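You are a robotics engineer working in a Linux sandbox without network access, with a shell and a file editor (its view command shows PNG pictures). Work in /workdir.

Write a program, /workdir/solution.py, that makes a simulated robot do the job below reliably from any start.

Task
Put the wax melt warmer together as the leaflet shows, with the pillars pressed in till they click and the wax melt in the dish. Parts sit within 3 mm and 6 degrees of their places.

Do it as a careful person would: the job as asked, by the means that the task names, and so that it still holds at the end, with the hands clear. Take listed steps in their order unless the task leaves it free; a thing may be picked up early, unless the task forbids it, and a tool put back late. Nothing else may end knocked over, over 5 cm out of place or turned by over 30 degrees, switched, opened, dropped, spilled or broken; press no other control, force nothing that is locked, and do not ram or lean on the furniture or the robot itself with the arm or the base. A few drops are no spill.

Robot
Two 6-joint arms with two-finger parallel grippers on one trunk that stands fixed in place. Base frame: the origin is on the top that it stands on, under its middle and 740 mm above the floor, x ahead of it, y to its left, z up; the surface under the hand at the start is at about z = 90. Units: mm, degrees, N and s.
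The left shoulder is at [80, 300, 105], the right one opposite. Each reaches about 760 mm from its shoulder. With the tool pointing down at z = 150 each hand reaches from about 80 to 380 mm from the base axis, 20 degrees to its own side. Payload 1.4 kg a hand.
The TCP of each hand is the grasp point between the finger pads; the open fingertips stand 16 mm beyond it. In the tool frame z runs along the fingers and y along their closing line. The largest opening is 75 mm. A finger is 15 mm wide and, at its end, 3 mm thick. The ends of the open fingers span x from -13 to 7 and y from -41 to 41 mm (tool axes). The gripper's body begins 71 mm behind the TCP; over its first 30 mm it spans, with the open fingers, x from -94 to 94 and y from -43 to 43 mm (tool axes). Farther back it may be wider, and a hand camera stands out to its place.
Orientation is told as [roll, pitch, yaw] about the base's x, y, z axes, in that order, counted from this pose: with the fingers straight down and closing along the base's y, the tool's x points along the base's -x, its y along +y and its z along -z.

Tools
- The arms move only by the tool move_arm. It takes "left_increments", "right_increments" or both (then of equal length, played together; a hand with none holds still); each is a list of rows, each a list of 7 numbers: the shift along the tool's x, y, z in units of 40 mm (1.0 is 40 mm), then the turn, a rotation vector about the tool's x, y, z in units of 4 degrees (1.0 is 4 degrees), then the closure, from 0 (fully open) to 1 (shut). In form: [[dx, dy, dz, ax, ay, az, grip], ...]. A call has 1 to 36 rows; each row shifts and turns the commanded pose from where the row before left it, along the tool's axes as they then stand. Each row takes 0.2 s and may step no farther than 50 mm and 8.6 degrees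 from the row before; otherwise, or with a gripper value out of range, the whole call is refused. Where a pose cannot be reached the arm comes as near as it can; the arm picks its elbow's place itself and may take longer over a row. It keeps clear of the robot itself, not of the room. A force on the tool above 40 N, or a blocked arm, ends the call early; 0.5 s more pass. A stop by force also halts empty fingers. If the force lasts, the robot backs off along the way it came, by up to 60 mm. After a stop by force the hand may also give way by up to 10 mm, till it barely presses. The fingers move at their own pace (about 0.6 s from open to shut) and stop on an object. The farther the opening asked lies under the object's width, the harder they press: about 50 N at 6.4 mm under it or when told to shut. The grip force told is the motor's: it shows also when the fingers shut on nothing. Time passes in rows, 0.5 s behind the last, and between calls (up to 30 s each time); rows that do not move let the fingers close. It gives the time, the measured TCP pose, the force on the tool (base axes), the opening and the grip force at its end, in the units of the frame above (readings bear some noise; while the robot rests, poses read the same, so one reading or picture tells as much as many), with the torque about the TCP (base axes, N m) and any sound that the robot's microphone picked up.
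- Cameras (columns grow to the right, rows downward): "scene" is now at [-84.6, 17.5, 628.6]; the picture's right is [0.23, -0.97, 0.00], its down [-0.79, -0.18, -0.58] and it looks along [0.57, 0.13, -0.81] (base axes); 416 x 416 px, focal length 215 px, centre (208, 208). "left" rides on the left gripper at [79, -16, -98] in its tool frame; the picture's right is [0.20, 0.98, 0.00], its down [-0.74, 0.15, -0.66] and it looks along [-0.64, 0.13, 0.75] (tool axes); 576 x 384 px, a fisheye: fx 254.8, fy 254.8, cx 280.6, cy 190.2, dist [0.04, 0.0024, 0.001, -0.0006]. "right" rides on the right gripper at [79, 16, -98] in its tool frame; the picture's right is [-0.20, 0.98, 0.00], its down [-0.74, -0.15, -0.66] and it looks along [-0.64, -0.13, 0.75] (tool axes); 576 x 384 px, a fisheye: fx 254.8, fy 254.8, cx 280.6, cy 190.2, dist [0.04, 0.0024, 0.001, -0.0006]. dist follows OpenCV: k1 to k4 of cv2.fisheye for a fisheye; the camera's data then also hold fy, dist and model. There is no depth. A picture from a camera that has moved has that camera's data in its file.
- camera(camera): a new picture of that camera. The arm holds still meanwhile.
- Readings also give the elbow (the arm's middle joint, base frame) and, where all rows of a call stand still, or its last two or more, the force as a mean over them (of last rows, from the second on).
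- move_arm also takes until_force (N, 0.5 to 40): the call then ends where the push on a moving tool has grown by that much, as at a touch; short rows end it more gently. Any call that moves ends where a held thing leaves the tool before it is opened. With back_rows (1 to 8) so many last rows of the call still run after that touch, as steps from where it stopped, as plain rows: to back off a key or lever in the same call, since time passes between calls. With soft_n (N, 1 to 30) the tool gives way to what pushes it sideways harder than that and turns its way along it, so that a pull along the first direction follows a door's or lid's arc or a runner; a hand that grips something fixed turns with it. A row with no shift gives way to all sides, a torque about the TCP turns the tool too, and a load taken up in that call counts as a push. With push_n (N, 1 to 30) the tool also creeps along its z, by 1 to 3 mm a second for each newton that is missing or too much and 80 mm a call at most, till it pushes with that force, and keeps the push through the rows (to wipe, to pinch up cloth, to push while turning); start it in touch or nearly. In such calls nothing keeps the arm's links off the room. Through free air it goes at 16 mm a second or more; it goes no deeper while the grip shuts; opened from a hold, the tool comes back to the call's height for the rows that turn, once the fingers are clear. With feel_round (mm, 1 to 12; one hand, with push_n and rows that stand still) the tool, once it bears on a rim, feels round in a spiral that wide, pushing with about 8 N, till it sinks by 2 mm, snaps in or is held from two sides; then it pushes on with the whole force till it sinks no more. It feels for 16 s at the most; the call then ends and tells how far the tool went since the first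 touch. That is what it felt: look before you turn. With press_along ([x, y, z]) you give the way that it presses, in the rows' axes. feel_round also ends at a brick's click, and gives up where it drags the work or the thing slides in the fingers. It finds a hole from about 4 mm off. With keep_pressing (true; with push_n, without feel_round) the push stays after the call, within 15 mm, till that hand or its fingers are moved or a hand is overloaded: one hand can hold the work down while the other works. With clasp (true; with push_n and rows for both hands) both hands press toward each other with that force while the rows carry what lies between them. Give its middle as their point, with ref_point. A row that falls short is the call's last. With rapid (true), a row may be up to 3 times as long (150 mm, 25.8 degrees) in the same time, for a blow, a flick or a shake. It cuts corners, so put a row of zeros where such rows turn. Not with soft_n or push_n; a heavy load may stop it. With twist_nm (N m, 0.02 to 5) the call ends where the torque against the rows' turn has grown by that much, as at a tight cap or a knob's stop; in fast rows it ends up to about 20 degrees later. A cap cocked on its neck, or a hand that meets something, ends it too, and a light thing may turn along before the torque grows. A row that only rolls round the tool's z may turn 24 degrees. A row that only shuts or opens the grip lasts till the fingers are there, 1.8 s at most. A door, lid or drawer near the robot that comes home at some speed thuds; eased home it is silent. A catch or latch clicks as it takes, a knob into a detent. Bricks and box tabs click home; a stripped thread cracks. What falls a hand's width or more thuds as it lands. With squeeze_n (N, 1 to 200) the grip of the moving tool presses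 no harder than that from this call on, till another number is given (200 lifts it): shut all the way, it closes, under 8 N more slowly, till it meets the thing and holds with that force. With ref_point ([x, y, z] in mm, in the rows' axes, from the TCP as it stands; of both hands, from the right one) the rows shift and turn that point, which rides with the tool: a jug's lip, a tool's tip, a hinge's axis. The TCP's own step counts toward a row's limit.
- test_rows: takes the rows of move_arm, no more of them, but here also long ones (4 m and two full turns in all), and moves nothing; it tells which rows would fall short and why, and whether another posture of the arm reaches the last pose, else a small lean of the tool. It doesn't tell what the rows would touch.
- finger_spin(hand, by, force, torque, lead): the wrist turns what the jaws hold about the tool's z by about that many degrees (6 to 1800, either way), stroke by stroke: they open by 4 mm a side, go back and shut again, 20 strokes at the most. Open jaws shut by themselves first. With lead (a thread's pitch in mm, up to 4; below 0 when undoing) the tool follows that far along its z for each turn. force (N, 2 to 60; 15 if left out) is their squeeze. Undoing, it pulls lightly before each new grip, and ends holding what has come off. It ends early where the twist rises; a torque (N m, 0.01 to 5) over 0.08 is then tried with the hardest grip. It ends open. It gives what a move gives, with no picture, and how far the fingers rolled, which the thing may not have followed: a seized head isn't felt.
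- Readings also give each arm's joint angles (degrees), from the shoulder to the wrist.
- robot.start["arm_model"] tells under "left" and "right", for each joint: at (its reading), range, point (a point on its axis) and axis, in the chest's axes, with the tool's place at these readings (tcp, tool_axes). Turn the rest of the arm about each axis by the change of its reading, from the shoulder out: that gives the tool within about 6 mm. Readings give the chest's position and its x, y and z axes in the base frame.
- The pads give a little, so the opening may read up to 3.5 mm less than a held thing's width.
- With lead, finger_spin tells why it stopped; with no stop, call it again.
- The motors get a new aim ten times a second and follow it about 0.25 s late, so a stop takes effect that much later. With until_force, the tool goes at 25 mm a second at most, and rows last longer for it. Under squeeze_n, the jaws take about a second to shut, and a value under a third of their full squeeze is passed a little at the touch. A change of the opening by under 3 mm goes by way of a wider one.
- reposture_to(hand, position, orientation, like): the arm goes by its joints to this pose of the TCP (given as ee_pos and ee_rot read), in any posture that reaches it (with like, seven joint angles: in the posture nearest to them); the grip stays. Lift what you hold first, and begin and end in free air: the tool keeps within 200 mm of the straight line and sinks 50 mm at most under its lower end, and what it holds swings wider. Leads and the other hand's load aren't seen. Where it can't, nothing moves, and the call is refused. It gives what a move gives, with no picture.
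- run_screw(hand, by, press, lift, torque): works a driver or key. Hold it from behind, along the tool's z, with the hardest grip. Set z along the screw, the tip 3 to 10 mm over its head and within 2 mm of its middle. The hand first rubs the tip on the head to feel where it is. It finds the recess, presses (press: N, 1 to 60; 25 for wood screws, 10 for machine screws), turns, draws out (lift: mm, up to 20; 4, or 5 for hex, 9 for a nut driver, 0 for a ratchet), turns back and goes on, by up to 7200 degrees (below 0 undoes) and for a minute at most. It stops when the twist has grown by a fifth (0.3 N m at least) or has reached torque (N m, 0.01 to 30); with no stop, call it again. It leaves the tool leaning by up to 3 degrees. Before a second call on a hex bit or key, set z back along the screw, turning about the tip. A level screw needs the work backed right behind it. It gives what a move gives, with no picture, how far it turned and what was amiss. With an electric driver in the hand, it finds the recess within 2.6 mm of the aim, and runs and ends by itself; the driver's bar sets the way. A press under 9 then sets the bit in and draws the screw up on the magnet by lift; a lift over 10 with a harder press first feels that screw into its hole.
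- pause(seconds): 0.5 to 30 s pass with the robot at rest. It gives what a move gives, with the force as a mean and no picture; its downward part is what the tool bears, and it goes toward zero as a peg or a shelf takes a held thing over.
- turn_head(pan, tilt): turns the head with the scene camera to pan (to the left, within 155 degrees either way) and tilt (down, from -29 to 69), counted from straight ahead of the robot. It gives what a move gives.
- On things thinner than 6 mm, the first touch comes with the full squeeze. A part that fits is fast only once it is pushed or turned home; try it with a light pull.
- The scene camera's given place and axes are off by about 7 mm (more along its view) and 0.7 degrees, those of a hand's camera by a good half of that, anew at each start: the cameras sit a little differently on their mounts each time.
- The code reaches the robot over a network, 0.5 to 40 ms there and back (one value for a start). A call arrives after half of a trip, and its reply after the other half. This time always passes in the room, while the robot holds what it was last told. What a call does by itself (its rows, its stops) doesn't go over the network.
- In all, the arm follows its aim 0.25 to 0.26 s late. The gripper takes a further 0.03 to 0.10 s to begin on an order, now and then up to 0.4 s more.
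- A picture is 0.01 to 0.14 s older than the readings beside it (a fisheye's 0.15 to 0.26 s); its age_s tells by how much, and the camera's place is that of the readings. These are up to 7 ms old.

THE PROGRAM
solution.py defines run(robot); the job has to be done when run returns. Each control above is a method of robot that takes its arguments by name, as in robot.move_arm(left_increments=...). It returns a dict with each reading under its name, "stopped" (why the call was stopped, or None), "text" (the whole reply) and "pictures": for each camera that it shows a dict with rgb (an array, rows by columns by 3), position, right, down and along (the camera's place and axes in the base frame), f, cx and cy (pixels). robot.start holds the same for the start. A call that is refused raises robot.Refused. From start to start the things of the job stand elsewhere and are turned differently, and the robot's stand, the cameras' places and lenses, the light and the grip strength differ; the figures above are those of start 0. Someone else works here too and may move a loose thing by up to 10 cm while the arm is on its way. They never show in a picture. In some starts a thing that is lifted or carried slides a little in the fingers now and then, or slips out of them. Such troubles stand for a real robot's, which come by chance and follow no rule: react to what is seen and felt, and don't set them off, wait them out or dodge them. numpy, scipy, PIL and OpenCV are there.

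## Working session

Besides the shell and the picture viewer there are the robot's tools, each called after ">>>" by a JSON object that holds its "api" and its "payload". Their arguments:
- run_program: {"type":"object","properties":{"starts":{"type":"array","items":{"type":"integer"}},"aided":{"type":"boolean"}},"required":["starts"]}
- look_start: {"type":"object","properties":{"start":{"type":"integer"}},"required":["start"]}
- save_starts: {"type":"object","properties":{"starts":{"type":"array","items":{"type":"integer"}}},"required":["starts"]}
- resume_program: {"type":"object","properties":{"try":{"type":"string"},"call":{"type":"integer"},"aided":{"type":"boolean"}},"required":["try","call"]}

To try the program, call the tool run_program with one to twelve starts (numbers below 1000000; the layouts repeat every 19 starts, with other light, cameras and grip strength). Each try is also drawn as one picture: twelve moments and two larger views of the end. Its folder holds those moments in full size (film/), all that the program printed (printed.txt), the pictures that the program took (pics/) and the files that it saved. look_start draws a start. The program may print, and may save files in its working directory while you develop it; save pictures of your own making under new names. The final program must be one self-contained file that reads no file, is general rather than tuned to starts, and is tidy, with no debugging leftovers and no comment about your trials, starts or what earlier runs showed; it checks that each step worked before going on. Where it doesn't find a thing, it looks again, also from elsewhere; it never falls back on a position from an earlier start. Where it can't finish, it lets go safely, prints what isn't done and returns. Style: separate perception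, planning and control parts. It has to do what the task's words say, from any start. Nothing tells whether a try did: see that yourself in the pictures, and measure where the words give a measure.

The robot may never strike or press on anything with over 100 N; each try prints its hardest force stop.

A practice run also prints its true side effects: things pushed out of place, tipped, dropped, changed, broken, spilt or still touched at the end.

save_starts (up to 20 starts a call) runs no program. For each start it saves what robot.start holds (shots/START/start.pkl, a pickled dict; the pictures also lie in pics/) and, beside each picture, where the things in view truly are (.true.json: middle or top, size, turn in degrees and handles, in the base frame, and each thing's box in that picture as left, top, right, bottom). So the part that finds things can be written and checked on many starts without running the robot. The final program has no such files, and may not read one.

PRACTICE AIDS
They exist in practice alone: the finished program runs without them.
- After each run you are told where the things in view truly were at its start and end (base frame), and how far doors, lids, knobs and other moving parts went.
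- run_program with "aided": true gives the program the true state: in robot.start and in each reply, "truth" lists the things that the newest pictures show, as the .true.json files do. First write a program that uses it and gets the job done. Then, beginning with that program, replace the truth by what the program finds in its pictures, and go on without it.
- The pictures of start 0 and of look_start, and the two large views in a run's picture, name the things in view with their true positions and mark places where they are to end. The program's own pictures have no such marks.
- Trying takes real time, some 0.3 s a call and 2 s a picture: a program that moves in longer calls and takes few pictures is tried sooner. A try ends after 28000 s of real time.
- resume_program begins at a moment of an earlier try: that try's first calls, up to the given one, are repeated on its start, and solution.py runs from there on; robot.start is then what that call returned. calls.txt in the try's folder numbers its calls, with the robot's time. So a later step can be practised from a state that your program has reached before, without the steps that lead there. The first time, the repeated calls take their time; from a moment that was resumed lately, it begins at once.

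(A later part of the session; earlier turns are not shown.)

```bash
cd /workdir && ls && wc -l src/* && cat build.sh && cat src/h_job.py
```

```text
build.sh
dev
dr.py
ed.py
geo.py
hh.py
lay.py
lg.py
lp.py
mont.py
old
pics
resnap.py
rp.py
runs
shots
show.py
solution.py
src
st.py
start0
sv.py
t1.py
t10.py
t11.py
t12.py
t13.py
t14.py
t15.py
t16.py
t17.py
t18.py
t19.py
t2.py
t20.py
t21.py
t22.py
t23.py
t24.py
t25.py
t26.py
t27.py
t28.py
t29.py
t3.py
t30.py
t31.py
t32.py
t33.py
t34.py
t35.py
t36.py
t37.py
t38.py
t39.py
t4.py
t40.py
t41.py
t42.py
t43.py
t44.py
t45.py
t46.py
t47.py
t48.py
t49.py
t5.py
t50.py
t6.py
t7.py
t8.py
t9.py
v
   282 src/a_geometry.py
   299 src/b_vision.py
   262 src/c_shapes.py
   167 src/d_calibration.py
   489 src/e_world.py
   486 src/f_planning.py
   124 src/g_control.py
   437 src/h_job.py
  2546 total
#!/bin/sh
# build.sh [final | drop "PILLAR,RING" stop salt]
cd /workdir
if [ "$1" = final ]; then cat src/*.py > solution.py
else cat src/*.py dev/trace.py dev/snap.py > solution.py; fi
if [ "$1" = drop ]; then printf '\nDROP_SHAPES=[%s];STOP=%s;SALT=%s\n' "$2" "${3:-1}" "${4:-0}" >> solution.py; cat dev/inject.py >> solution.py; fi
python3 -c "import ast;ast.parse(open('solution.py').read())" && wc -l solution.py
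if [ "$1" = near ]; then printf '\nDROP_SHAPES=[%s];STOP=%s;SALT=%s\n' "$2" "${3:-1}" "${4:-0}" >> solution.py; cat dev/inject2.py >> solution.py; fi


# ======================================================================================
# The job
# ======================================================================================

class Assembler:
    """Works through the leaflet's steps. After any trouble it looks at the whole table again."""

    MOST_TROUBLES, MOST_MOVES, MOST_CORRECTIONS = 12, 56, 3
    # The stations of a survey: an arm, the azimuth of its lookout, and the camera that takes a picture.
    ROUND = (("right", 0.0, None), ("left", 85.0, "scene"), ("left", 50.0, "left"), ("left", 10.0, "left"),
             ("left", -25.0, "left"), ("left", -60.0, "left"), ("left", -10.0, "scene"),
             ("right", 50.0, "right"), ("right", 10.0, "right"))
    PARKING = {"left": (10.0, 45.0, 85.0, -20.0), "right": (0.0, -25.0, 25.0, 50.0)}

    def __init__(self, robot):
        self.link, self.losses = Link(robot), {}
        self.arms = {side: Arm(self.link, side, self.losses) for side in SIDES}
        models = {side: arm.model for side, arm in self.arms.items()}
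        self.scene_camera = SceneCamera()
        self.world = World([*models.values(), self.scene_camera])
        self.dispatcher = Dispatcher(self.world, models)
        self.finger_views = dict.fromkeys(SIDES, 0)
        self.working, self.fruitless, self.corrections = "left", 0, 0

    # ---- Looking ----

    def look(self, arm=None):
        """A new view from an arm's hand, or from the head."""
        name = arm.side if arm else "scene"
        (arm or self.arms[self.working]).settle()
        view = View(self.link.call("camera", camera=name)["pictures"][name])
        view.camera = arm.model if arm else self.scene_camera
        if arm:
            arm.told = view.told_pose @ inverse(arm.model.told_mount)
            view.joints = arm.joints
            if arm.opening > 70.0 and self.finger_views[name] < 4:
                self.finger_views[name] += self.world.sight_fingers(view, arm.opening)
            opening = arm.opening + (3.0 if arm.load else 0.0)
            view.fingers = [solid.placed(inverse(arm.model.mount)) for solid in hand_solids(opening)]
        self.world.place(view)
        others = FIXED_SOLIDS + self.other_arms(arm)
        view.blockers = view.fingers + [solid.placed(inverse(view.pose)) for solid in others]
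        if arm and arm.load:
            self.world.sight_held(view, arm.load)
            view.blockers.append(arm.load.shape.solid().placed(inverse(arm.model.mount) @ arm.load.pose))
        return view

    def locate(self, arm, thing):
        view = self.look(arm)
        if not self.world.locate(view, thing):
            if thing.shape in SEATS:
                self.lose(thing)
            raise Trouble(f"the {thing.shape.name} is not where it was")
        return view

    def lose(self, part):
        self.losses[part.shape] = part.middle
        self.world.remove(part)

    def missing(self):
        """The shapes of which the table and the hands hold fewer than there are."""
        held = [arm.load.shape for arm in self.arms.values() if arm.load]
        return [shape for shape in (BASE, RACK, *SEATS)
                if held.count(shape) + len(self.world.parts(shape)) < max(STEPS.count(shape), 1)]

    def survey(self):
        """Looks over the table from all round, and from other places for as long as something is missing."""
        for arm in self.arms.values():
            self.rise(arm)
        shift, radius = ((0.0, 190.0), (-16.0, 260.0), (14.0, 225.0))[self.fruitless % 3]
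        views = []
        for side, azimuth, camera in self.ROUND:
            with suppress(Trouble):
                arm = self.arms[side]
                self.travel(arm, self.lookout(arm, azimuth + shift, radius if camera == side else 190.0))
                if camera:
                    views.append(self.look(self.arms.get(camera)))
        for view in views:
            if view.joints is None and SILL not in self.world.things:
                self.world.find_sill(view)
        leniency = 1.0 + 0.4 * min(self.fruitless, 2)
        for shape in (LEAFLET, RING, BASE, RACK, MELT, DISH, TEALIGHT):
            thing = self.world.things.get(shape)
            sought = shape is LEAFLET or (shape in self.missing() and shape not in self.losses)
            if not thing.tumbled if thing else sought:
                self.world.take_stock(views, shape, leniency)
        for shape in self.missing():
            if shape in self.losses and shape not in self.world.things:
                self.hunt(shape, [view for view in views if view.joints is not None], leniency)
        self.fruitless += bool(self.missing())

    def peer(self, arm, aims):
        """Views from near by. Each aim is a point to look at and a twist of the hand."""
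        views = []
        for point, twist in aims:
            with suppress(Trouble):
                self.face(arm, point, twist + (0.0, 25.0, -25.0)[self.fruitless % 3])
                views.append(self.look(arm))
                self.world.sight_landmarks(views[-1])
        with suppress(Trouble):
            self.park(arm, [point for point, _ in aims])
        return views

    def hunt(self, shape, views, leniency):
        """Looks for a lost part with both hands: round where it was last, and at its seat."""
        lost, stand = self.losses[shape] * (1.0, 1.0, 0.0), self.world.things.get(BASE)
        at_seat = [(apply(stand.pose @ SEATS[shape][0], shape.middle), 0.0)] if stand else []
        near, far = sorted(self.arms.values(), key=lambda arm: np.linalg.norm(lost - shoulder(arm.side)))
        views = views + self.peer(far, [(lost, 0.0)] + at_seat)
        views += self.peer(near, [(lost, twist) for twist in (-55.0, 0.0, 55.0)] + at_seat)
        self.world.hunt(views, shape, lost, leniency)

    # ---- Moving ----

    def other_arms(self, arm):
        return [solid for other in self.arms.values() if other is not arm for solid in other.solids()]

    def planner(self, arm):
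        load = (arm.load.shape, arm.load.pose) if arm.load else None
        return Planner(arm.model, self.world.solids() + FIXED_SOLIDS + self.other_arms(arm), arm.opening, load)

    def travel(self, arm, goal):
        path = self.planner(arm).route(arm.pose, goal)
        if path is None:
            arm.model.refused.append(goal)
            raise Trouble(f"there is no clear way for the {arm.side} hand")
        if len(path) > 1:
            arm.follow(path[1:])

    def face(self, arm, point, twist):
        tool = self.planner(arm).viewpoint(point, twist)
        if tool is None:
            raise Trouble(f"the {arm.side} hand finds no place to look from")
        self.travel(arm, tool)

    def lookout(self, arm, azimuth, radius=190.0):
        planner = self.planner(arm)
        for pitch, height in ((11.0, 80.0), (18.0, 80.0), (22.0, 110.0)):
            position = shoulder(arm.side) + radius * direction(azimuth) + (0, 0, height)
            tool = pose(position, hand_rotation(azimuth, pitch))
            if arm.model.reaches(tool) and planner.room(tool, True) > planner.LEAST_ROOM:
                return tool
        raise Trouble(f"there is no room for the {arm.side} hand")

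    def rise(self, arm):
        """Lifts a hand out of its work and above all that may stand on the table."""
        planner = self.planner(arm)
        with suppress(Trouble):
            if arm.pose[2, 3] < 155.0 and arm.model.reaches(raised(arm.pose, 25.0)):
                arm.lift(25.0)
        with suppress(Trouble):
            perch = planner.perch(arm.pose, planner.radius(arm.pose[:3, 3]), 162.0)
            if arm.pose[2, 3] < 155.0 and perch is not None:
                self.travel(arm, perch)
        if not arm.load and arm.opening < 70.0:
            arm.open_to(FULL_OPENING)

    def park(self, arm, points):
        """Takes an arm to a lookout that is well away from where the work goes on."""
        def gap(tool):
            return min(min(np.linalg.norm((tool[:3, 3] - point)[:2]) for point in points), 300.0)

        places = [arm.pose] if arm.pose[2, 3] > 175.0 and self.planner(arm).radius(arm.pose[:3, 3]) < 200.0 else []
        for azimuth in self.PARKING[arm.side]:
            with suppress(Trouble):
                places.append(self.lookout(arm, azimuth))
        if places:
            self.travel(arm, max(places, key=gap))

    def engage(self, side, points):
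        """Gives the arm that is to work at some points, once the other one is out of its way."""
        self.working = side
        for other in self.arms.values():
            if other.side != side:
                self.park(other, points)
        return self.arms[side]

    # ---- Taking ----

    def shove(self, part):
        """Pushes a part that cannot be taken where it lies more into the open, if there is a way to."""
        stroke, aimed_at = self.dispatcher.shove(part), part.middle
        if stroke is None:
            return
        side, first, last = stroke
        arm = self.engage(side, [aimed_at, last[:3, 3]])
        arm.open_to(FULL_OPENING)
        self.travel(arm, backed(first, APPROACH))
        view = self.look(arm)
        self.world.sight_landmarks(view)
        self.world.sight(view, part)
        shift = (part.middle - aimed_at) * (1.0, 1.0, 0.0)
        if np.linalg.norm(shift) > 12.0:
            return
        first, last = shifted(first, shift), shifted(last, shift)
        if arm.follow([backed(first, APPROACH), first], pace=8.0, until_force=20.0) or arm.follow([last], pace=5.0, until_force=20.0):
            arm.model.refused.append(first)
        arm.follow([backed(arm.pose, APPROACH)], pace=10.0)

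    def hover(self, arm, part, target):
        """Brings the open hand over a part, wherever that turns out to be.

        Gives the way to take it, or None if it lies otherwise than the move was planned for.
        """
        grip, tilt, planned_for, way = GRIPS[part.shape], tilt_of(part.place), None, None
        for _ in range(8):
            place = part.place
            if abs(tilt_of(place) - tilt) > 30.0:
                return None
            change = way and step_between(planned_for, place if part.shape.period else spun_like(place, planned_for))
            if not way or np.linalg.norm(change[:3]) > 12.0 or np.linalg.norm(change[3:]) > (10.0, 4.0)[part.tumbled]:
                way, planned_for = self.dispatcher.transfer(arm.model, part, target)[1], place
                if way is None:
                    raise Trouble(f"the {part.shape.name} is out of the {arm.side} hand's reach")
                arm.open_to(grip.opening_for(part, way.skew))
                self.travel(arm, backed(grip.tool(place, way), APPROACH))
            else:
                above = backed(grip.tool(place, way), APPROACH)
                if np.linalg.norm(above[:3, 3] - arm.pose[:3, 3]) < 4.0:
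                    return way
                arm.follow([above])
            self.locate(arm, part.holder or part)
        raise Trouble(f"the hand does not come to rest over the {part.shape.name}")

    def take(self, arm, part, target):
        """Grips and lifts a part. If the fingers slide up on it, they let it go again to take a new hold."""
        grip, way = GRIPS[part.shape], self.hover(arm, part, target)
        if way is None:
            return
        for distance in (12.0, 0.0):
            aimed_at, tool = part.middle, grip.tool(part.place, way)
            if arm.follow([backed(tool, distance)], pace=8.0, **({"until_force": 20.0} if part.tumbled else {})):
                arm.model.refused.append(tool)
                raise Trouble(f"something is in the way of the fingers at the {part.shape.name}")
            self.world.locate(self.look(arm), part.holder or part)
            if np.linalg.norm(part.middle - aimed_at) > 8.0:
                raise Trouble(f"the {part.shape.name} has moved")
        held = grip.held(arm.pose, part.place)
        arm.shut(grip.squeeze)
        if abs(arm.opening - grip.width) > 4.5:
            arm.open_to(grip.opening_for(part))
            self.lose(part)
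            raise Trouble(f"the fingers missed the {part.shape.name}")
        arm.load = Load(part.shape, held, arm.opening)
        self.world.remove(part)
        arm.lift(grip.lift)
        self.look(arm)
        risen = (arm.pose @ arm.load.pose - part.place)[2, 3]
        if risen < 0.4 * grip.lift and not part.tumbled:
            arm.lower(raised(arm.pose, -max(risen, 0.0) - 1.0), 11.0)
            self.let_go(arm, part)

    # ---- Setting ----

    @staticmethod
    def over(arm, seat, height):
        """The tool's pose that holds the load at a height over its seat."""
        return raised(seat.place, height) @ inverse(arm.load.pose)

    def offset(self, arm, seat):
        """Looks how far the load lies from its seat: sideways, and above it."""
        self.locate(arm, seat.holder)
        step = step_between(seat.place, arm.pose @ arm.load.pose)
        twist = np.radians(abs(step[5])) * HOLE_CIRCLE if seat.shape.period else 0.0
        return max(np.hypot(step[0], step[1]), twist), step[2]

    def bring(self, arm, target):
        """Carries the load to well above its target. Gives the tool's pose that would set it there."""
        tool, cost = self.dispatcher.setting(arm.model, arm.load.pose, target)
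        if not np.isfinite(cost):
            raise Trouble(f"the place of the {target.shape.name} is out of the {arm.side} hand's reach")
        target.pose = target.pose @ inverse(target.place) @ spun_like(target.place, tool @ arm.load.pose)
        self.travel(arm, raised(tool, GRIPS[target.shape].headroom))
        return tool

    def line_up(self, arm, seat):
        """Brings the load to rest just over its seat."""
        grip = GRIPS[seat.shape]
        for _ in range(5):
            self.bring(arm, seat)
            aside = self.offset(arm, seat)[0]
            for height in (grip.entry + 3.5, 3.5)[:2 - grip.guided]:
                for _ in range(4):
                    if aside > 12.0:
                        break
                    arm.edge_to(self.over(arm, seat, height))
                    aside = self.offset(arm, seat)[0]
                    if aside < 0.9:
                        break
            if aside < 2.5:
                return
        raise Trouble(f"the {seat.shape.name} does not come to rest over its place")

    def set_home(self, arm, seat):
        """Lowers the load, and presses a pillar till it clicks. Tells whether it is down."""
        grip, held, clicks, to_click = GRIPS[seat.shape], arm.load.pose, self.link.clicks, seat.shape is PILLAR
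        for force in (11.0, 18.0, 25.0, 34.0) if to_click else (11.0, 18.0):
            arm.lower(self.over(arm, seat, -force / 3.0 if force > 20.0 else -2.0), force)
            arm.settle()
            if to_click and self.link.clicks > clicks:
                return True
            aside, above = self.offset(arm, seat)
            astray = aside > 2 * grip.play + 4.0 or tilt_of(inverse(held) @ arm.load.pose) > 12.0
            if astray or above > grip.entry - 1.0 or (above < 2.2 and not to_click):
                break
        return (to_click and self.link.clicks > clicks) or (-5.0 < above < 2.8 and aside < grip.play)

    def let_go(self, arm, target):
        grip = GRIPS[target.shape]
        self.world.add(target)
        arm.open_to(min(arm.opening + grip.release, FULL_OPENING))
        arm.follow([raised(arm.pose, grip.lift), backed(raised(arm.pose, grip.lift), 25.0)], pace=10.0)

    def put(self, arm, seat):
        arm.load.tries += 1
        for _ in range(3):
            self.line_up(arm, seat)
            if self.set_home(arm, seat):
                break
            arm.lift(GRIPS[seat.shape].headroom - (arm.pose @ arm.load.pose)[2, 3] + seat.place[2, 3])
        else:
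            raise Trouble(f"the {seat.shape.name} does not go into its place")
        seat.seated = True
        with suppress(Trouble):
            self.let_go(arm, seat)
        self.check(arm, seat)

    def lay_down(self, arm, stop):
        """Sets the load on the table, to be taken again from there."""
        self.bring(arm, stop)
        self.look(arm)
        arm.lower(raised(self.bring(arm, stop), -3.0), 11.0)
        self.let_go(arm, stop)
        self.locate(arm, stop)

    def inspect(self, arm, part):
        """The pose on the base of a part that was let go, seen from where the hand is or else from round about."""
        views = []
        for twist in (None, 0.0, -45.0, 45.0):
            with suppress(Trouble):
                if twist is not None:
                    self.face(arm, part.middle, twist)
                views.append(self.locate(arm, part.holder))
                found = self.world.sight_member(views[-1], part)
                if found is not None:
                    return found
        if len(views) > 1:
            self.lose(part)
        raise Trouble(f"the {part.shape.name} does not show in its place")

    def check(self, arm, part):
        """Looks whether a part sits right in its place. If not, it is left to be taken again."""
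        found = self.inspect(arm, part)
        error = step_between(part.pose, found)
        amiss = np.hypot(*error[:2]) > (1.7 if part.shape is MELT else 3.0) or abs(error[2]) > 2.8 or tilt_of(found) > 5.0
        if amiss and self.corrections < self.MOST_CORRECTIONS:
            self.corrections += 1
            part.seated, part.pose = False, found
        elif part.shape is not PILLAR:
            part.pose = shifted(part.pose, np.r_[(found - part.pose)[:2, 3], 0.0])

    # ---- The whole job ----

    def steps_left(self):
        left = list(STEPS)
        for shape in SEATS:
            for part in self.world.parts(shape):
                if part.seated:
                    left.remove(shape)
        return left

    def next_move(self):
        """Takes the next part, unless a hand still holds it, and sets it down."""
        arm, shape = self.arms[self.working], self.steps_left()[0]
        if BASE not in self.world.things:
            raise Trouble(f"the {BASE.name} is not to be found")
        if arm.load:
            target = self.dispatcher.target_for_load(arm.side, arm.load, arm.load.tries < 3)
            if target is None:
                raise Trouble(f"there is no place for the {shape.name}")
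        else:
            if all(part.seated for part in self.world.parts(shape)):
                raise Trouble(f"the {shape.name} is not to be found")
            move = self.dispatcher.next_move(shape, self.working)
            if move is None:
                if shape in self.world.things:
                    with suppress(Trouble):
                        self.shove(self.world.things[shape])
                    self.lose(self.world.things[shape])
                raise Trouble(f"the {shape.name} or its place is out of reach")
            side, part, target = move
            arm = self.engage(side, [part.place[:3, 3], target.place[:3, 3]])
            self.take(arm, part, target)
        if arm.load:
            (self.put if target.holder else self.lay_down)(arm, target)

    def withdraw(self):
        """Sets down what a hand still holds, and takes the hands away."""
        arm = self.arms[self.working]
        if arm.load:
            with suppress(Trouble):
                target = self.dispatcher.target_for_load(arm.side, arm.load, False)
                if target:
                    self.lay_down(arm, target)
        if arm.load:
            with suppress(Trouble):
                arm.lower(raised(arm.pose, -(arm.pose @ arm.load.pose)[2, 3]), 11.0)
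            arm.open_to(arm.opening + 10.0)
        with suppress(Trouble):
            self.rise(arm)
            self.park(arm, [thing.pose[:3, 3] for thing in self.world.things.values() if thing.shape is BASE] or [np.zeros(3)])

    def run(self):
        troubles, surveyed = 0, False
        for _ in range(self.MOST_MOVES):
            try:
                if not surveyed:
                    self.survey()
                    surveyed = not self.missing() or self.fruitless >= 3
                elif self.steps_left():
                    self.next_move()
                else:
                    break
            except (Trouble, np.linalg.LinAlgError) as trouble:
                print(f"Trouble: {trouble}.")
                troubles, surveyed = troubles + 1, False
                if troubles > self.MOST_TROUBLES:
                    break
        self.withdraw()
        left = [shape.name for shape in self.steps_left()]
        print("Not put in place: " + ", ".join(left) + "." if left else "The warmer is put together.")


def run(robot):
    Assembler(robot).run()
```

```bash
cd /workdir && cat src/f_planning.py
```

```text
# ======================================================================================
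# Planning: grips, postures and routes
# ======================================================================================

class Way(NamedTuple):
    """A way of taking a part.

    side picks the side of a ring, or shifts the fingers along a pillar that lies. Such a pillar may also
    be met at a skew, and then swings into line as the fingers shut.
    """

    heading: float
    pitch: float
    side: float
    skew: float


@dataclass
class Grip:
    """How a part is taken and set down.

    width: of what the fingers close on; opening: before they close; tips: the fingertips' height over the
    part's underside; waist: the height at which it is taken if it lies; pinch: how far beyond the TCP the
    pads meet it; entry: how deep it goes into its seat; aside: how far its middle lies from the fingers;
    lift: what draws it out of where it stands; headroom: the height over the seat at which it arrives;
    release: how far the fingers open to let it go; play: how far beside its seat it may be seen when it
    is down; guided: whether its seat centres it; steepest: the most pitch at which it fits into its seat.
    """

    shape: Shape
    width: float
    opening: float
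    tips: float
    waist: float
    pinch: float
    squeeze: float
    entry: float
    aside: float = 0.0
    lift: float = 16.0
    headroom: float = 30.0
    release: float = 10.0
    play: float = 4.5
    guided: bool = True
    steepest: float = 52.0

    def opening_for(self, part, skew=0.0):
        """The fingers open less for a part that may lie close to others."""
        cramped = part.tumbled or (part.holder and part.holder.shape is BASE)
        return min(self.width + self.release + 3.0, self.opening) + 0.6 * abs(skew) if cramped else self.opening

    def crosswise(self, part):
        return is_lying(part) and not self.aside

    def tool(self, part, way):
        """The tool's pose on a part: as near to a way of taking it as lets it close square to the axis."""
        heading, pitch, side, skew = way
        if self.crosswise(part):
            rotation = hand_rotation(heading - wrap(heading - bearing(part[:3, 2]), 180.0) + skew, pitch)
            pinch = (np.max(FINGERTIP @ -rotation[2]) - min(self.shape.radius - 2.0, 10.0)) / -rotation[2, 2]
            return pose(apply(part, (0.0, 0.0, self.waist + 15.0 * side)) - pinch * rotation[:, 2], rotation)
        tips = self.tips
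        if tilt_of(part) > 90.0:
            part = part @ self.shape.flip
            tips = tips if self.shape.reversible else max(self.shape.height - self.waist - 6.0, 3.0)
        rotation = hand_rotation(heading, pitch)
        local = part[:3, :3].T @ squaring(rotation[:, 1], part[:3, 2]) @ rotation
        reach = (local @ (0.0, side * self.aside, self.pinch)) * (1.0, 1.0, 0.0)
        return part @ pose((0.0, 0.0, tips + np.max(FINGERTIP @ -local[2])) - reach, local)

    def held(self, tool, part):
        """The part's pose in the tool frame once the fingers have shut and so centred it."""
        held = inverse(tool) @ part
        if self.shape.reversible and held[2, 2] > 0.0:
            held = held @ self.shape.flip
        if not self.aside:
            held = pose(rotation=squaring(held[:3, 2], np.array([0.0, 1.0, 0.0]))) @ held
            held[1, 3] = 0.0
        return held

    def seating_cost(self, held):
        """What speaks against setting a part into its seat the way it is held."""
        tool = inverse(held)
        pitch = 180.0 - tilt_of(tool)
        if pitch > self.steepest or apply(tool, FINGERTIP)[:, 2].min() < 0.5 * self.tips - 2.0:
            return np.inf
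        return (max(pitch - 50.0, 0.0) / 5.0) ** 2


FINGERTIP = np.array([[7.0, 0.0, 17.0], [-6.0, 0.0, 15.0]])
GRIPS = {grip.shape: grip for grip in (
    Grip(TEALIGHT, 38.0, 62.0, 6.8, 8.0, 11.0, 14.0, 5.0, headroom=22.0),
    Grip(PILLAR, 15.0, 40.0, 61.0, 58.0, 0.0, 60.0, 11.0, lift=22.0, headroom=36.0, steepest=68.0),
    Grip(RING, 29.0, 50.0, 1.3, 4.5, 11.0, 45.0, 9.0, aside=39.5, headroom=24.0),
    Grip(DISH, 58.0, 75.0, 15.0, 21.0, 7.0, 22.0, 11.0, headroom=26.0),
    Grip(MELT, 28.0, 52.0, 7.0, 9.5, 10.0, 12.0, 17.0, headroom=32.0, release=6.0, play=1.8, guided=False))}
APPROACH = 45.0


def box_points(low, high, spacing):
    """Points on the surface of a box."""
    lines = [np.linspace(a, b, int((b - a) / spacing) + 2) for a, b in zip(low, high)]
    points = np.stack(np.meshgrid(*lines), -1).reshape(-1, 3)
    return points[((points == low) | (points == high)).any(1)]


def finger_points(opening):
    points = []
    for depth in (16.0, 8.0, -2.0, -12.0, -22.0, -34.0, -46.0, -58.0):
        rear, thick = -17.5 + 0.81 * depth, 7.2 - 0.3 * depth
        across = [(x, 0.0) for x in np.linspace(rear, 8.0, int((8.0 - rear) / 12) + 2)] + [(8.0, thick), (rear / 2, thick / 2)]
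        points += [(x, sign * (opening / 2 + y), depth) for x, y in across for sign in (-1, 1)]
    return np.array(points)


class Planner:
    """Chooses postures and routes for one arm that keep its hand and load clear of everything."""

    PITCHES = (15.0, 10.0, 20.0, 5.0, 25.0, 30.0, 35.0, 40.0, -5.0, 45.0, 50.0, -12.0, -20.0, -27.0, -33.0)
    VIEW_PITCHES = (0.0, 10.0, -10.0, 20.0, -20.0, 30.0, 40.0)
    TWISTS = np.arange(-105.0, 106.0, 15.0)
    LEAST_ROOM, AMPLE_ROOM = 4.0, 20.0

    def __init__(self, model, obstacles, opening, load=None, give=0.0):
        """load is the shape of what the hand holds and its pose there. The fingers may come nearer by give."""
        self.model, self.side, self.obstacles, self.give = model, model.side, obstacles, give
        camera = box_points((-14.0,) * 3, (14.0,) * 3, 14.0) + model.mount[:3, 3]
        bracket = np.linspace(model.mount[:3, 3], (10.0, 0.0, -130.0), 6)
        self.body = np.vstack([box_points((-94.0, -66.0, -100.0), (14.0, 66.0, -60.0), 17.0),
                               box_points((-80.0, -38.0, -230.0), (-8.0, 38.0, -120.0), 38.0), camera, bracket])
        self.points = np.vstack([self.body, finger_points(opening)]
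                                + ([apply(load[1], load[0].points())] if load else []))

    def azimuth(self, point):
        return bearing(point[:2] - shoulder(self.side)[:2])

    def radius(self, point):
        return float(np.linalg.norm(point[:2] - shoulder(self.side)[:2]))

    def room(self, tool, passing=False):
        """The room round the hand and its load. At work, guided by sight, the fingers need less of it."""
        points, split = apply(tool, self.points), len(self.body)
        gaps = points[:, 2].copy()
        if not passing:
            gaps[split:] = np.where(gaps[split:] < -0.5, -self.give, np.inf)
        folded = self.radius(tool[:3, 3]) < 250.0
        for solid in self.obstacles + (link_solids(self.side, joints_for(self.side, tool))[:1] if folded else []):
            if solid.distance(tool[:3, 3]) < 200.0:
                gaps = np.minimum(gaps, solid.distance(points))
        return float(min(gaps[:split].min() - 3.0, (gaps[split:].min() + self.give) * (1.0 if passing else 2.0)))

    def posture_cost(self, tools):
        """How awkward it is to work at the first of these poses and to pass through the others."""
        if not all(self.model.reaches(tool, 1.0) for tool in tools) or any(self.model.balks_at(tool) for tool in tools):
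            return np.inf
        room = np.inf
        for tool in tools:
            room = min(room, self.room(tool))
            if room < self.LEAST_ROOM:
                return np.inf
        _, _, elbows, wrists, _, rolls = np.transpose([self.model.joints(tool) for tool in tools])
        strains = ((self.AMPLE_ROOM - room) / 7.0, (48.0 - elbows.min()) / 9.0, (elbows[0] - 150.0) / 12.0,
                   (wrists.max() - 77.0) / 4.0, abs(rolls[0]) / 55.0, self.radius(tools[0][:3, 3]) / 400.0)
        return float(np.square(np.maximum(strains, 0.0)).sum())

    def taking_cost(self, grip, tool):
        return self.posture_cost([tool, backed(tool, APPROACH), raised(tool, grip.lift)])

    def _twists(self, held, place):
        """The turns about the axis of an upright place that let the hand face about away from the shoulder."""
        closing = (place @ inverse(held))[:3, 1]
        return self.azimuth(place[:3, 3]) - bearing(np.cross(closing, (0, 0, 1))) + self.TWISTS

    def _best(self, grip, tools, extra):
        costs = [cost + self.posture_cost([tool, raised(tool, grip.headroom), backed(raised(tool, 12.0), 30.0)])
                 for tool, cost in zip(tools, extra)]
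        return tools[int(np.argmin(costs))], min(costs)

    def best_seating(self, grip, held, seat):
        """The best tool pose, and its cost, that puts a held part on its seat."""
        cost, period = grip.seating_cost(held), grip.shape.period
        if not np.isfinite(cost):
            return None, cost
        turns = np.arange(0.0, 360.0, period) if period else self._twists(held, seat)
        return self._best(grip, [seat @ upright(0, 0, 0, angle) @ inverse(held) for angle in turns], [cost] * len(turns))

    def best_laying(self, grip, held, stop):
        """The best tool pose, and its cost, that lays a held part on the table.

        It may be let go leaning, or a little above the table if the fingertips get there first.
        """
        shape, lying, stop = grip.shape, is_lying(stop), grip.shape.at_rest(stop)
        turns = 90.0 - bearing(inverse(held)[:3, 1]) + np.array([0.0, 180.0]) if lying else self._twists(held, stop)
        topples = abs(90.0 * lying - np.degrees(np.arctan2(2 * shape.radius, shape.height)))
        middle, tools, costs = pose(apply(held, shape.middle)), [], []
        for angle in turns:
            level = stop @ upright(0, 0, 0, angle) @ inverse(held)
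            pitch = np.degrees(np.arctan2(-level[2, 0], -level[2, 2]))
            for lean in np.arange(0.0, min(0.55 * topples, 33.0, max(abs(pitch) - 20.0, 1.0)), 6.0):
                tool = level @ middle @ pose(rotation=turn(1, lean * np.sign(pitch))) @ inverse(middle)
                tool = raised(tool, -shape.lowest(tool @ held))
                fall = max(-apply(tool, self.points)[:, 2].min(), 0.0)
                tools.append(raised(tool, fall))
                costs.append((lean / 15.0) ** 2 + (12.0 if topples < 15.0 else 0.0) + (fall / 2.0) ** 2 if fall < 15.0 else np.inf)
        return self._best(grip, tools, costs)

    def viewpoint(self, point, twist):
        """A pose from which the hand's camera looks at a point from near by, past the fingers, or None."""
        sight = turn(1, -20.0)[:, 2]
        for distance, less, pitch in itertools.product((230.0, 290.0, 350.0, 170.0), (1.0, 0.5), self.VIEW_PITCHES):
            rotation = hand_rotation(self.azimuth(point) + less * twist, pitch)
            tool = pose(point - rotation @ (self.model.mount[:3, 3] + distance * sight), rotation)
            if self.model.reaches(tool, 2.0) and not self.model.balks_at(tool) and self.room(tool, True) > 15.0:
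                return tool
        return None

    def perch(self, tool, radius, height):
        """A pose in the same direction from the shoulder, tipped only as far as the height needs."""
        azimuth = self.azimuth(tool[:3, 3])
        position = shoulder(self.side) * (1, 1, 0) + radius * direction(azimuth) + (0, 0, height)
        for tip in (0.0, 5.0, -8.0, 10.0, -16.0, 15.0, 20.0, 25.0):
            perch = pose(position, turn(2, azimuth) @ turn(1, -tip) @ turn(2, -azimuth) @ tool[:3, :3])
            if self.model.reaches(perch, 1.0):
                return perch
        return None

    def through(self, stations):
        """Poses in short steps along the joint-space legs between stations."""
        path = [stations[0]]
        for start, end in zip(stations, stations[1:]):
            first, last = self.model.joints(start), self.model.joints(end)
            step = step_between(start, end)
            count = int(max(np.linalg.norm(step[:3]) / 22.0, np.linalg.norm(step[3:]) / 5.0,
                            np.abs(last - first).max() / 7.0, abs(last[0] - first[0]) * self.radius(end[:3, 3]) / 1300.0)) + 1
            if np.abs(step).max() > 0.05:
                path += [self.model.tool(first + (last - first) * k / count) for k in range(1, count + 1)]
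        return path

    def route(self, start, goal):
        """The best way to a goal: it swings at the smaller of the two reaches and rises only as needed."""
        ends = [(tool, self.radius(tool[:3, 3]), tool[2, 3]) for tool in (start, goal)]
        inner, low = min(end[1] for end in ends), min(end[2] for end in ends)
        swing = abs(wrap(self.azimuth(start[:3, 3]) - self.azimuth(goal[:3, 3])))
        options = [[start, goal]] if swing < 12.0 else []
        for radius, height in itertools.product({max(inner, 170.0), max(inner - 90.0, 170.0), 200.0},
                                                (low, low + 30.0, low + 60.0, 165.0, 200.0, 235.0)):
            perches = [self.perch(tool, radius, height) for tool, _, _ in ends]
            rises = [self.perch(tool, own, height) if height > level + 5.0 else None for tool, own, level in ends]
            if height >= low and all(perch is not None for perch in perches):
                for first, last in itertools.product(*[[None] + [rise] * (rise is not None) for rise in rises]):
                    options.append([station for station in (start, first, *perches, last, goal) if station is not None])
        least = min(self.room(start, True) - 1.5, self.room(goal, True) - 1.5, self.LEAST_ROOM + 2.0)
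        best, best_cost = None, np.inf
        for stations in sorted(options, key=self._length):
            cost = self._length(stations) / 60.0
            if cost >= best_cost:
                break
            path = self.through(stations)
            for tool in path[1:-1]:
                room = self.room(tool, True)
                cost += np.inf if room < least else (max(self.AMPLE_ROOM - room, 0.0) / 6.0) ** 2
                if cost >= best_cost:
                    break
            else:
                best, best_cost = path, cost
        return best or self._detour(start, goal, least)

    def _detour(self, start, goal, least):
        """Grows a tree of clear legs through random poses from each end, till the two trees meet."""
        def clear(first, last):
            return all(self.room(tool, True) >= least for tool in self.through([first, last])[1:])

        random, trees = np.random.default_rng(0), ([[start]], [[goal]])
        for growing in itertools.islice(itertools.cycle((0, 1)), 900):
            branch = trees[growing][random.integers(len(trees[growing]))]
            station = shifted(branch[-1], random.normal((0, 0, 30), 30.0)) @ step_pose(random.normal(0, (0, 0, 0, 2, 6, 10)))
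            if station[2, 3] > 260.0 or not self.model.reaches(station, 1.0) or not clear(branch[-1], station):
                continue
            trees[growing].append(branch + [station])
            other = max(trees[1 - growing][-6:], key=lambda branch: branch[-1][2, 3])
            if clear(station, other[-1]):
                stations = (branch + [station] + other[::-1])[::1 - 2 * growing]
                for k in range(len(stations) - 2, 0, -1):
                    if clear(stations[k - 1], stations[k + 1]):
                        del stations[k]
                return self.through(stations)
        return None

    @staticmethod
    def _length(stations):
        return sum(np.linalg.norm(step_between(start, end) * (1, 1, 1, 2, 2, 2)) for start, end in zip(stations, stations[1:]))


# ======================================================================================
# Planning: which arm moves which part where
# ======================================================================================

STEPS = (TEALIGHT, PILLAR, PILLAR, PILLAR, RING, DISH, MELT)
SEATS = {TEALIGHT: [pose((0.0, 0.0, 17.0))], PILLAR: [pose(hole + (0.0, 0.0, 11.0)) for hole in HOLES],
         RING: [pose((0.0, 0.0, 100.0))], DISH: [pose((0.0, 0.0, 98.0))], MELT: [pose((0.0, 0.0, 113.5))]}


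class Dispatcher:
    """Plans transfers. A target is a Thing that is not there yet: on the base, or on the table."""

    LEAST_COST, EASY, RELAY_COST, CHANGE_COST = 2.0, 10.0, 3.0, 2.0
    PILLAR_VARIANTS = [(side, skew) for skew in (0.0, -22.0, 22.0, -42.0, 42.0) for side in (0.0, -1.0, 1.0, -2.4, 1.6)]

    def __init__(self, world, models):
        self.world, self.models = world, models

    def obstacles(self, at, without=None):
        """What a hand keeps clear of at a part or target. On the base, that is only the other pillars."""
        stand = self.world.things.get(BASE)
        if at.holder is not stand:
            return self.world.solids(without) + FIXED_SOLIDS
        solids = [solid for thing in self.world.things.values() if thing is not stand for solid in thing.solids(without)]
        return solids + FIXED_SOLIDS + (stand.solids(without)[1:] if at.shape is PILLAR else [])

    def setting(self, model, held, target, without=None):
        """The best tool pose, and its cost, that puts a held part on a target."""
        grip = GRIPS[target.shape]
        planner = Planner(model, self.obstacles(target, without), grip.width + grip.release)
        return (planner.best_seating if target.holder else planner.best_laying)(grip, held, target.place)

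    def transfer(self, model, part, target, gone=None):
        """The cost at which an arm takes a part for a target, and the best way to do that."""
        grip, place, best, gone = GRIPS[part.shape], part.place, (np.inf, None), gone or part
        crosswise, variants = grip.crosswise(place), ((1.0, 0.0), (-1.0, 0.0)) if grip.aside else ((0.0, 0.0),)
        if crosswise and part.shape is PILLAR:
            variants = self.PILLAR_VARIANTS[:None if part is gone else 3]
        turn_matters = part.tumbled or bool(part.shape.period and target and target.holder)
        for side, skew in variants:
            taking = Planner(model, self.obstacles(part, gone), grip.opening_for(part, skew), give=2.5 * part.tumbled)
            azimuth = taking.azimuth(place[:3, 3])
            twists = wrap(bearing(place[:3, 2]) - azimuth + np.array([0.0, 180.0])) if crosswise else taking.TWISTS
            for pitch in Planner.PITCHES:
                least = (pitch / 30.0) ** 2 + abs(side) + abs(skew) / 7.0 if crosswise else ((pitch - 13.0) / 14.0) ** 2
                setting = None
                for twist in sorted(twists, key=abs):
                    if least + ((twist + skew) / 80.0) ** 2 + (0.0 if turn_matters else setting or 0.0) >= best[0]:
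                        break
                    way = Way(azimuth + twist, pitch, side, skew)
                    tool = grip.tool(place, way)
                    cost = least + taking.taking_cost(grip, tool)
                    if cost < best[0] and target and (setting is None or turn_matters):
                        setting = self.setting(model, grip.held(tool, place), target, gone)[1]
                    if cost + (setting or 0.0) < best[0]:
                        best = (cost + (setting or 0.0), way)
        return best

    def seats(self, shape, side):
        """The free seats of a shape, those farthest from an arm first."""
        stand = self.world.things[BASE]
        taken = [member.pose[:3, 3] for member in stand.members if member.shape is shape and member.seated]
        free = [Thing(shape, seat, stand) for seat in SEATS[shape]
                if all(np.linalg.norm(seat[:3, 3] - place) > 10.0 for place in taken)]
        return sorted(free, key=lambda seat: -np.linalg.norm(seat.place[:3, 3] - shoulder(side)))

    def stops(self, shape, sides, count, lying, without=None):
        """Bare places on the table that suit these arms best: to stand on and, if asked, to lie on."""
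        grid, size = square_grid(280.0, 35.0) + (290.0, 0.0, 0.0), max(shape.radius, lying * shape.height / 2)
        grid = grid[(grid[:, 0] > 120.0) & (grid[:, 0] < 420.0)]
        gaps = gaps_to(self.world.solids(without) + FIXED_SOLIDS, grid + (0, 0, 4.0))
        cost = (np.maximum(size + 70.0 - gaps, 0.0) / 20.0) ** 2 + sum(
            ((np.linalg.norm(grid - shoulder(side) * (1, 1, 0), axis=1) - 290.0) / 100.0) ** 2 for side in sides)
        places = [grid[k] for k in np.argsort(cost) if gaps[k] > size + 25.0][:count]
        stops = [Thing(shape, pose(place), tumbled=lying or shape is PILLAR) for place in places]
        for place, twist in itertools.product(places * lying, (55.0, -55.0, 0.0, 90.0, -90.0)):
            rotation = turn(2, bearing(place - shoulder(sides[-1])) + twist) @ turn(1, 90.0)
            stops.append(Thing(shape, shape.at_rest(pose(place, rotation) @ pose(-shape.middle)), tumbled=True))
        return stops

    def to_seat(self, model, part, gone=None):
        """The cost at which an arm gets a part into a seat in one move, and that seat."""
        best = (np.inf, None)
        for rank, seat in enumerate(self.seats(part.shape, model.side)):
            cost = self.transfer(model, part, seat, gone)[0] + 3.0 * rank
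            best = (cost, seat) if cost < best[0] else best
            if best[0] < self.EASY:
                break
        return best

    def onward(self, model, stop, gone):
        """The cost at which an arm gets a part from a stop into a seat. A flat part must stand up on the way."""
        if stop.shape is PILLAR or not is_lying(stop.pose):
            return self.to_seat(model, stop, gone)[0]
        standing = Thing(stop.shape, pose(stop.middle * (1, 1, 0)))
        return self.RELAY_COST + self.transfer(model, stop, standing, gone)[0] + self.onward(model, standing, gone)

    def next_move(self, shape, working):
        """The side, part and target of the next move: to the part's seat or, if that is too hard, part way."""
        def first_part(side):
            parts = [part for part in self.world.parts(shape) if not part.seated]
            return min(parts, key=lambda part: (part.holder is self.world.things.get(RACK),
                                                np.linalg.norm(part.place[:3, 3] - shoulder(side))))

        moves = []
        for side, model in self.models.items():
            cost, seat = self.to_seat(model, first_part(side))
            moves.append((cost + self.CHANGE_COST * (side != working), side, first_part(side), seat))
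        best = min(moves, key=lambda move: move[0])
        for first, second in itertools.product(self.models, self.models) if best[0] > self.EASY else ():
            part = first_part(first)
            taking = self.RELAY_COST + self.transfer(self.models[first], part, None)[0]
            for stop in self.stops(shape, (first, second), 4, tilt_of(part.place) > 45.0, part) if taking < best[0] else ():
                cost = self.RELAY_COST + self.transfer(self.models[first], part, stop)[0]
                if cost + self.LEAST_COST < best[0]:
                    cost += self.onward(self.models[second], stop, part)
                    best = min(best, (cost, first, part, stop), key=lambda move: move[0])
        return best[1:] if np.isfinite(best[0]) else None

    def target_for_load(self, side, load, to_seat):
        """A seat, or else a place on the table, that an arm can reach with what it holds."""
        seats = self.seats(load.shape, side) if to_seat else []
        for target in seats + self.stops(load.shape, (side,), 12, True):
            if np.isfinite(self.setting(self.models[side], load.pose, target)[1]):
                return target
        return None


class Stroke(NamedTuple):
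    """A straight push with one finger, from the first tool pose to the last."""

    cost: float
    room: float
    side: str
    opening: float
    first: np.ndarray
    last: np.ndarray


class Shove:
    """Plans how to push a part that cannot be taken where it lies more into the open."""

    # A stroke is chosen by: the finger's offset, its gap behind the part, two leans and the twist of the hand.
    SPREAD = np.array([45.0, 6.0, 20.0, 20.0, 60.0])

    def __init__(self, dispatcher, part):
        self.dispatcher, self.part = dispatcher, part
        self.others = dispatcher.world.solids(part) + FIXED_SOLIDS
        self.points = apply(part.place, part.shape.points())

    def best(self):
        """Breeds strokes from random ones, and gives the best that has room enough, or None."""
        random, bred = np.random.default_rng(0), []
        families = list(itertools.product(self.dispatcher.models.values(), self._courses()))
        for size, kept, young in ((1.0, None, 60), (0.4, 24, 25), (0.25, 12, 40), (0.15, 8, 40), (0.08, 4, 60)):
            parents = [entry[1:] for entry in bred[:kept]] if kept else [(family, np.zeros(5)) for family in families]
            for family, choice in parents:
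                brood = [(self._stroke(*family, child), family, child)
                         for child in [choice, *random.normal(choice, size * self.SPREAD, (young, 5))]]
                bred = [entry for entry in bred if entry[2] is not choice]
                bred += sorted((entry for entry in brood if entry[0]), key=lambda entry: entry[0].cost)[:1 if kept else 3]
            bred.sort(key=lambda entry: entry[0].cost)
        return next((stroke for stroke, _, _ in bred if stroke.room >= Planner.LEAST_ROOM), None)

    def _courses(self):
        """Shifts over the table that do not jam the part, each with the cost of taking it from there."""
        part, courses = self.part, []
        for angle, length in itertools.product(np.arange(0.0, 360.0, 20.0), (45.0, 100.0)):
            along = direction(bearing(part.place[:3, 2]) + angle)
            gaps = [gaps_to(self.others, self.points + way * along).min() for way in np.linspace(0.0, length, 7)]
            if min(gaps) > gaps[0] - 1.5 and within_reach(part.middle[None] + 2 * length * along)[0]:
                moved = Thing(part.shape, shifted(part.place, length * along), tumbled=True)
                taking = min(self.dispatcher.transfer(model, moved, None, part)[0] for model in self.dispatcher.models.values())
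                if np.isfinite(taking) or gaps[-1] > gaps[0] + 8.0:
                    courses.append((min(taking, 25.0) + length / 20.0 - min(gaps[-1], 40.0) / 5.0, length * along))
        return courses

    def _stroke(self, model, course, choice):
        finger, standoff = np.clip(choice[0], -39.0, 39.0), np.clip(12.0 + choice[1], 6.0, 25.0)
        opening, along, middle = max(2 * abs(finger) - 3.0, 0.0), unit(course[1]), self.part.middle
        tip = middle - (np.max((middle - self.points) @ along) + standoff) * along
        tip[2] = self.points[:, 2].min() + 4.0
        rotation = step_pose(np.r_[0, 0, 0, choice[2:4], 0])[:3, :3] @ hand_rotation(bearing(tip - shoulder(model.side)) + choice[4], 0.0)
        first = pose(tip - rotation @ (0.0, finger, 16.0), rotation)
        passed = [shifted(first, share * (course[1] + standoff * along)) for share in (0.15, 0.3, 0.5, 0.75, 1.0)]
        tools = [backed(first, APPROACH), first, *passed, backed(passed[-1], APPROACH)]
        if not all(model.reaches(tool, 2.0) for tool in tools) or model.balks_at(first):
            return None
        coming, pushing = Planner(model, self.others + self.part.solids(), opening), Planner(model, self.others, opening)
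        room = min((coming if k < 2 else pushing).room(tool) for k, tool in enumerate(tools))
        cost = course[0] + choice[2:4] @ choice[2:4] / 900.0 + 4.0 * (along @ rotation[:, 0]) ** 2 + 3.0 * max(10.0 - room, 0.0)
        return Stroke(cost, room, model.side, opening, first, passed[-1])
```

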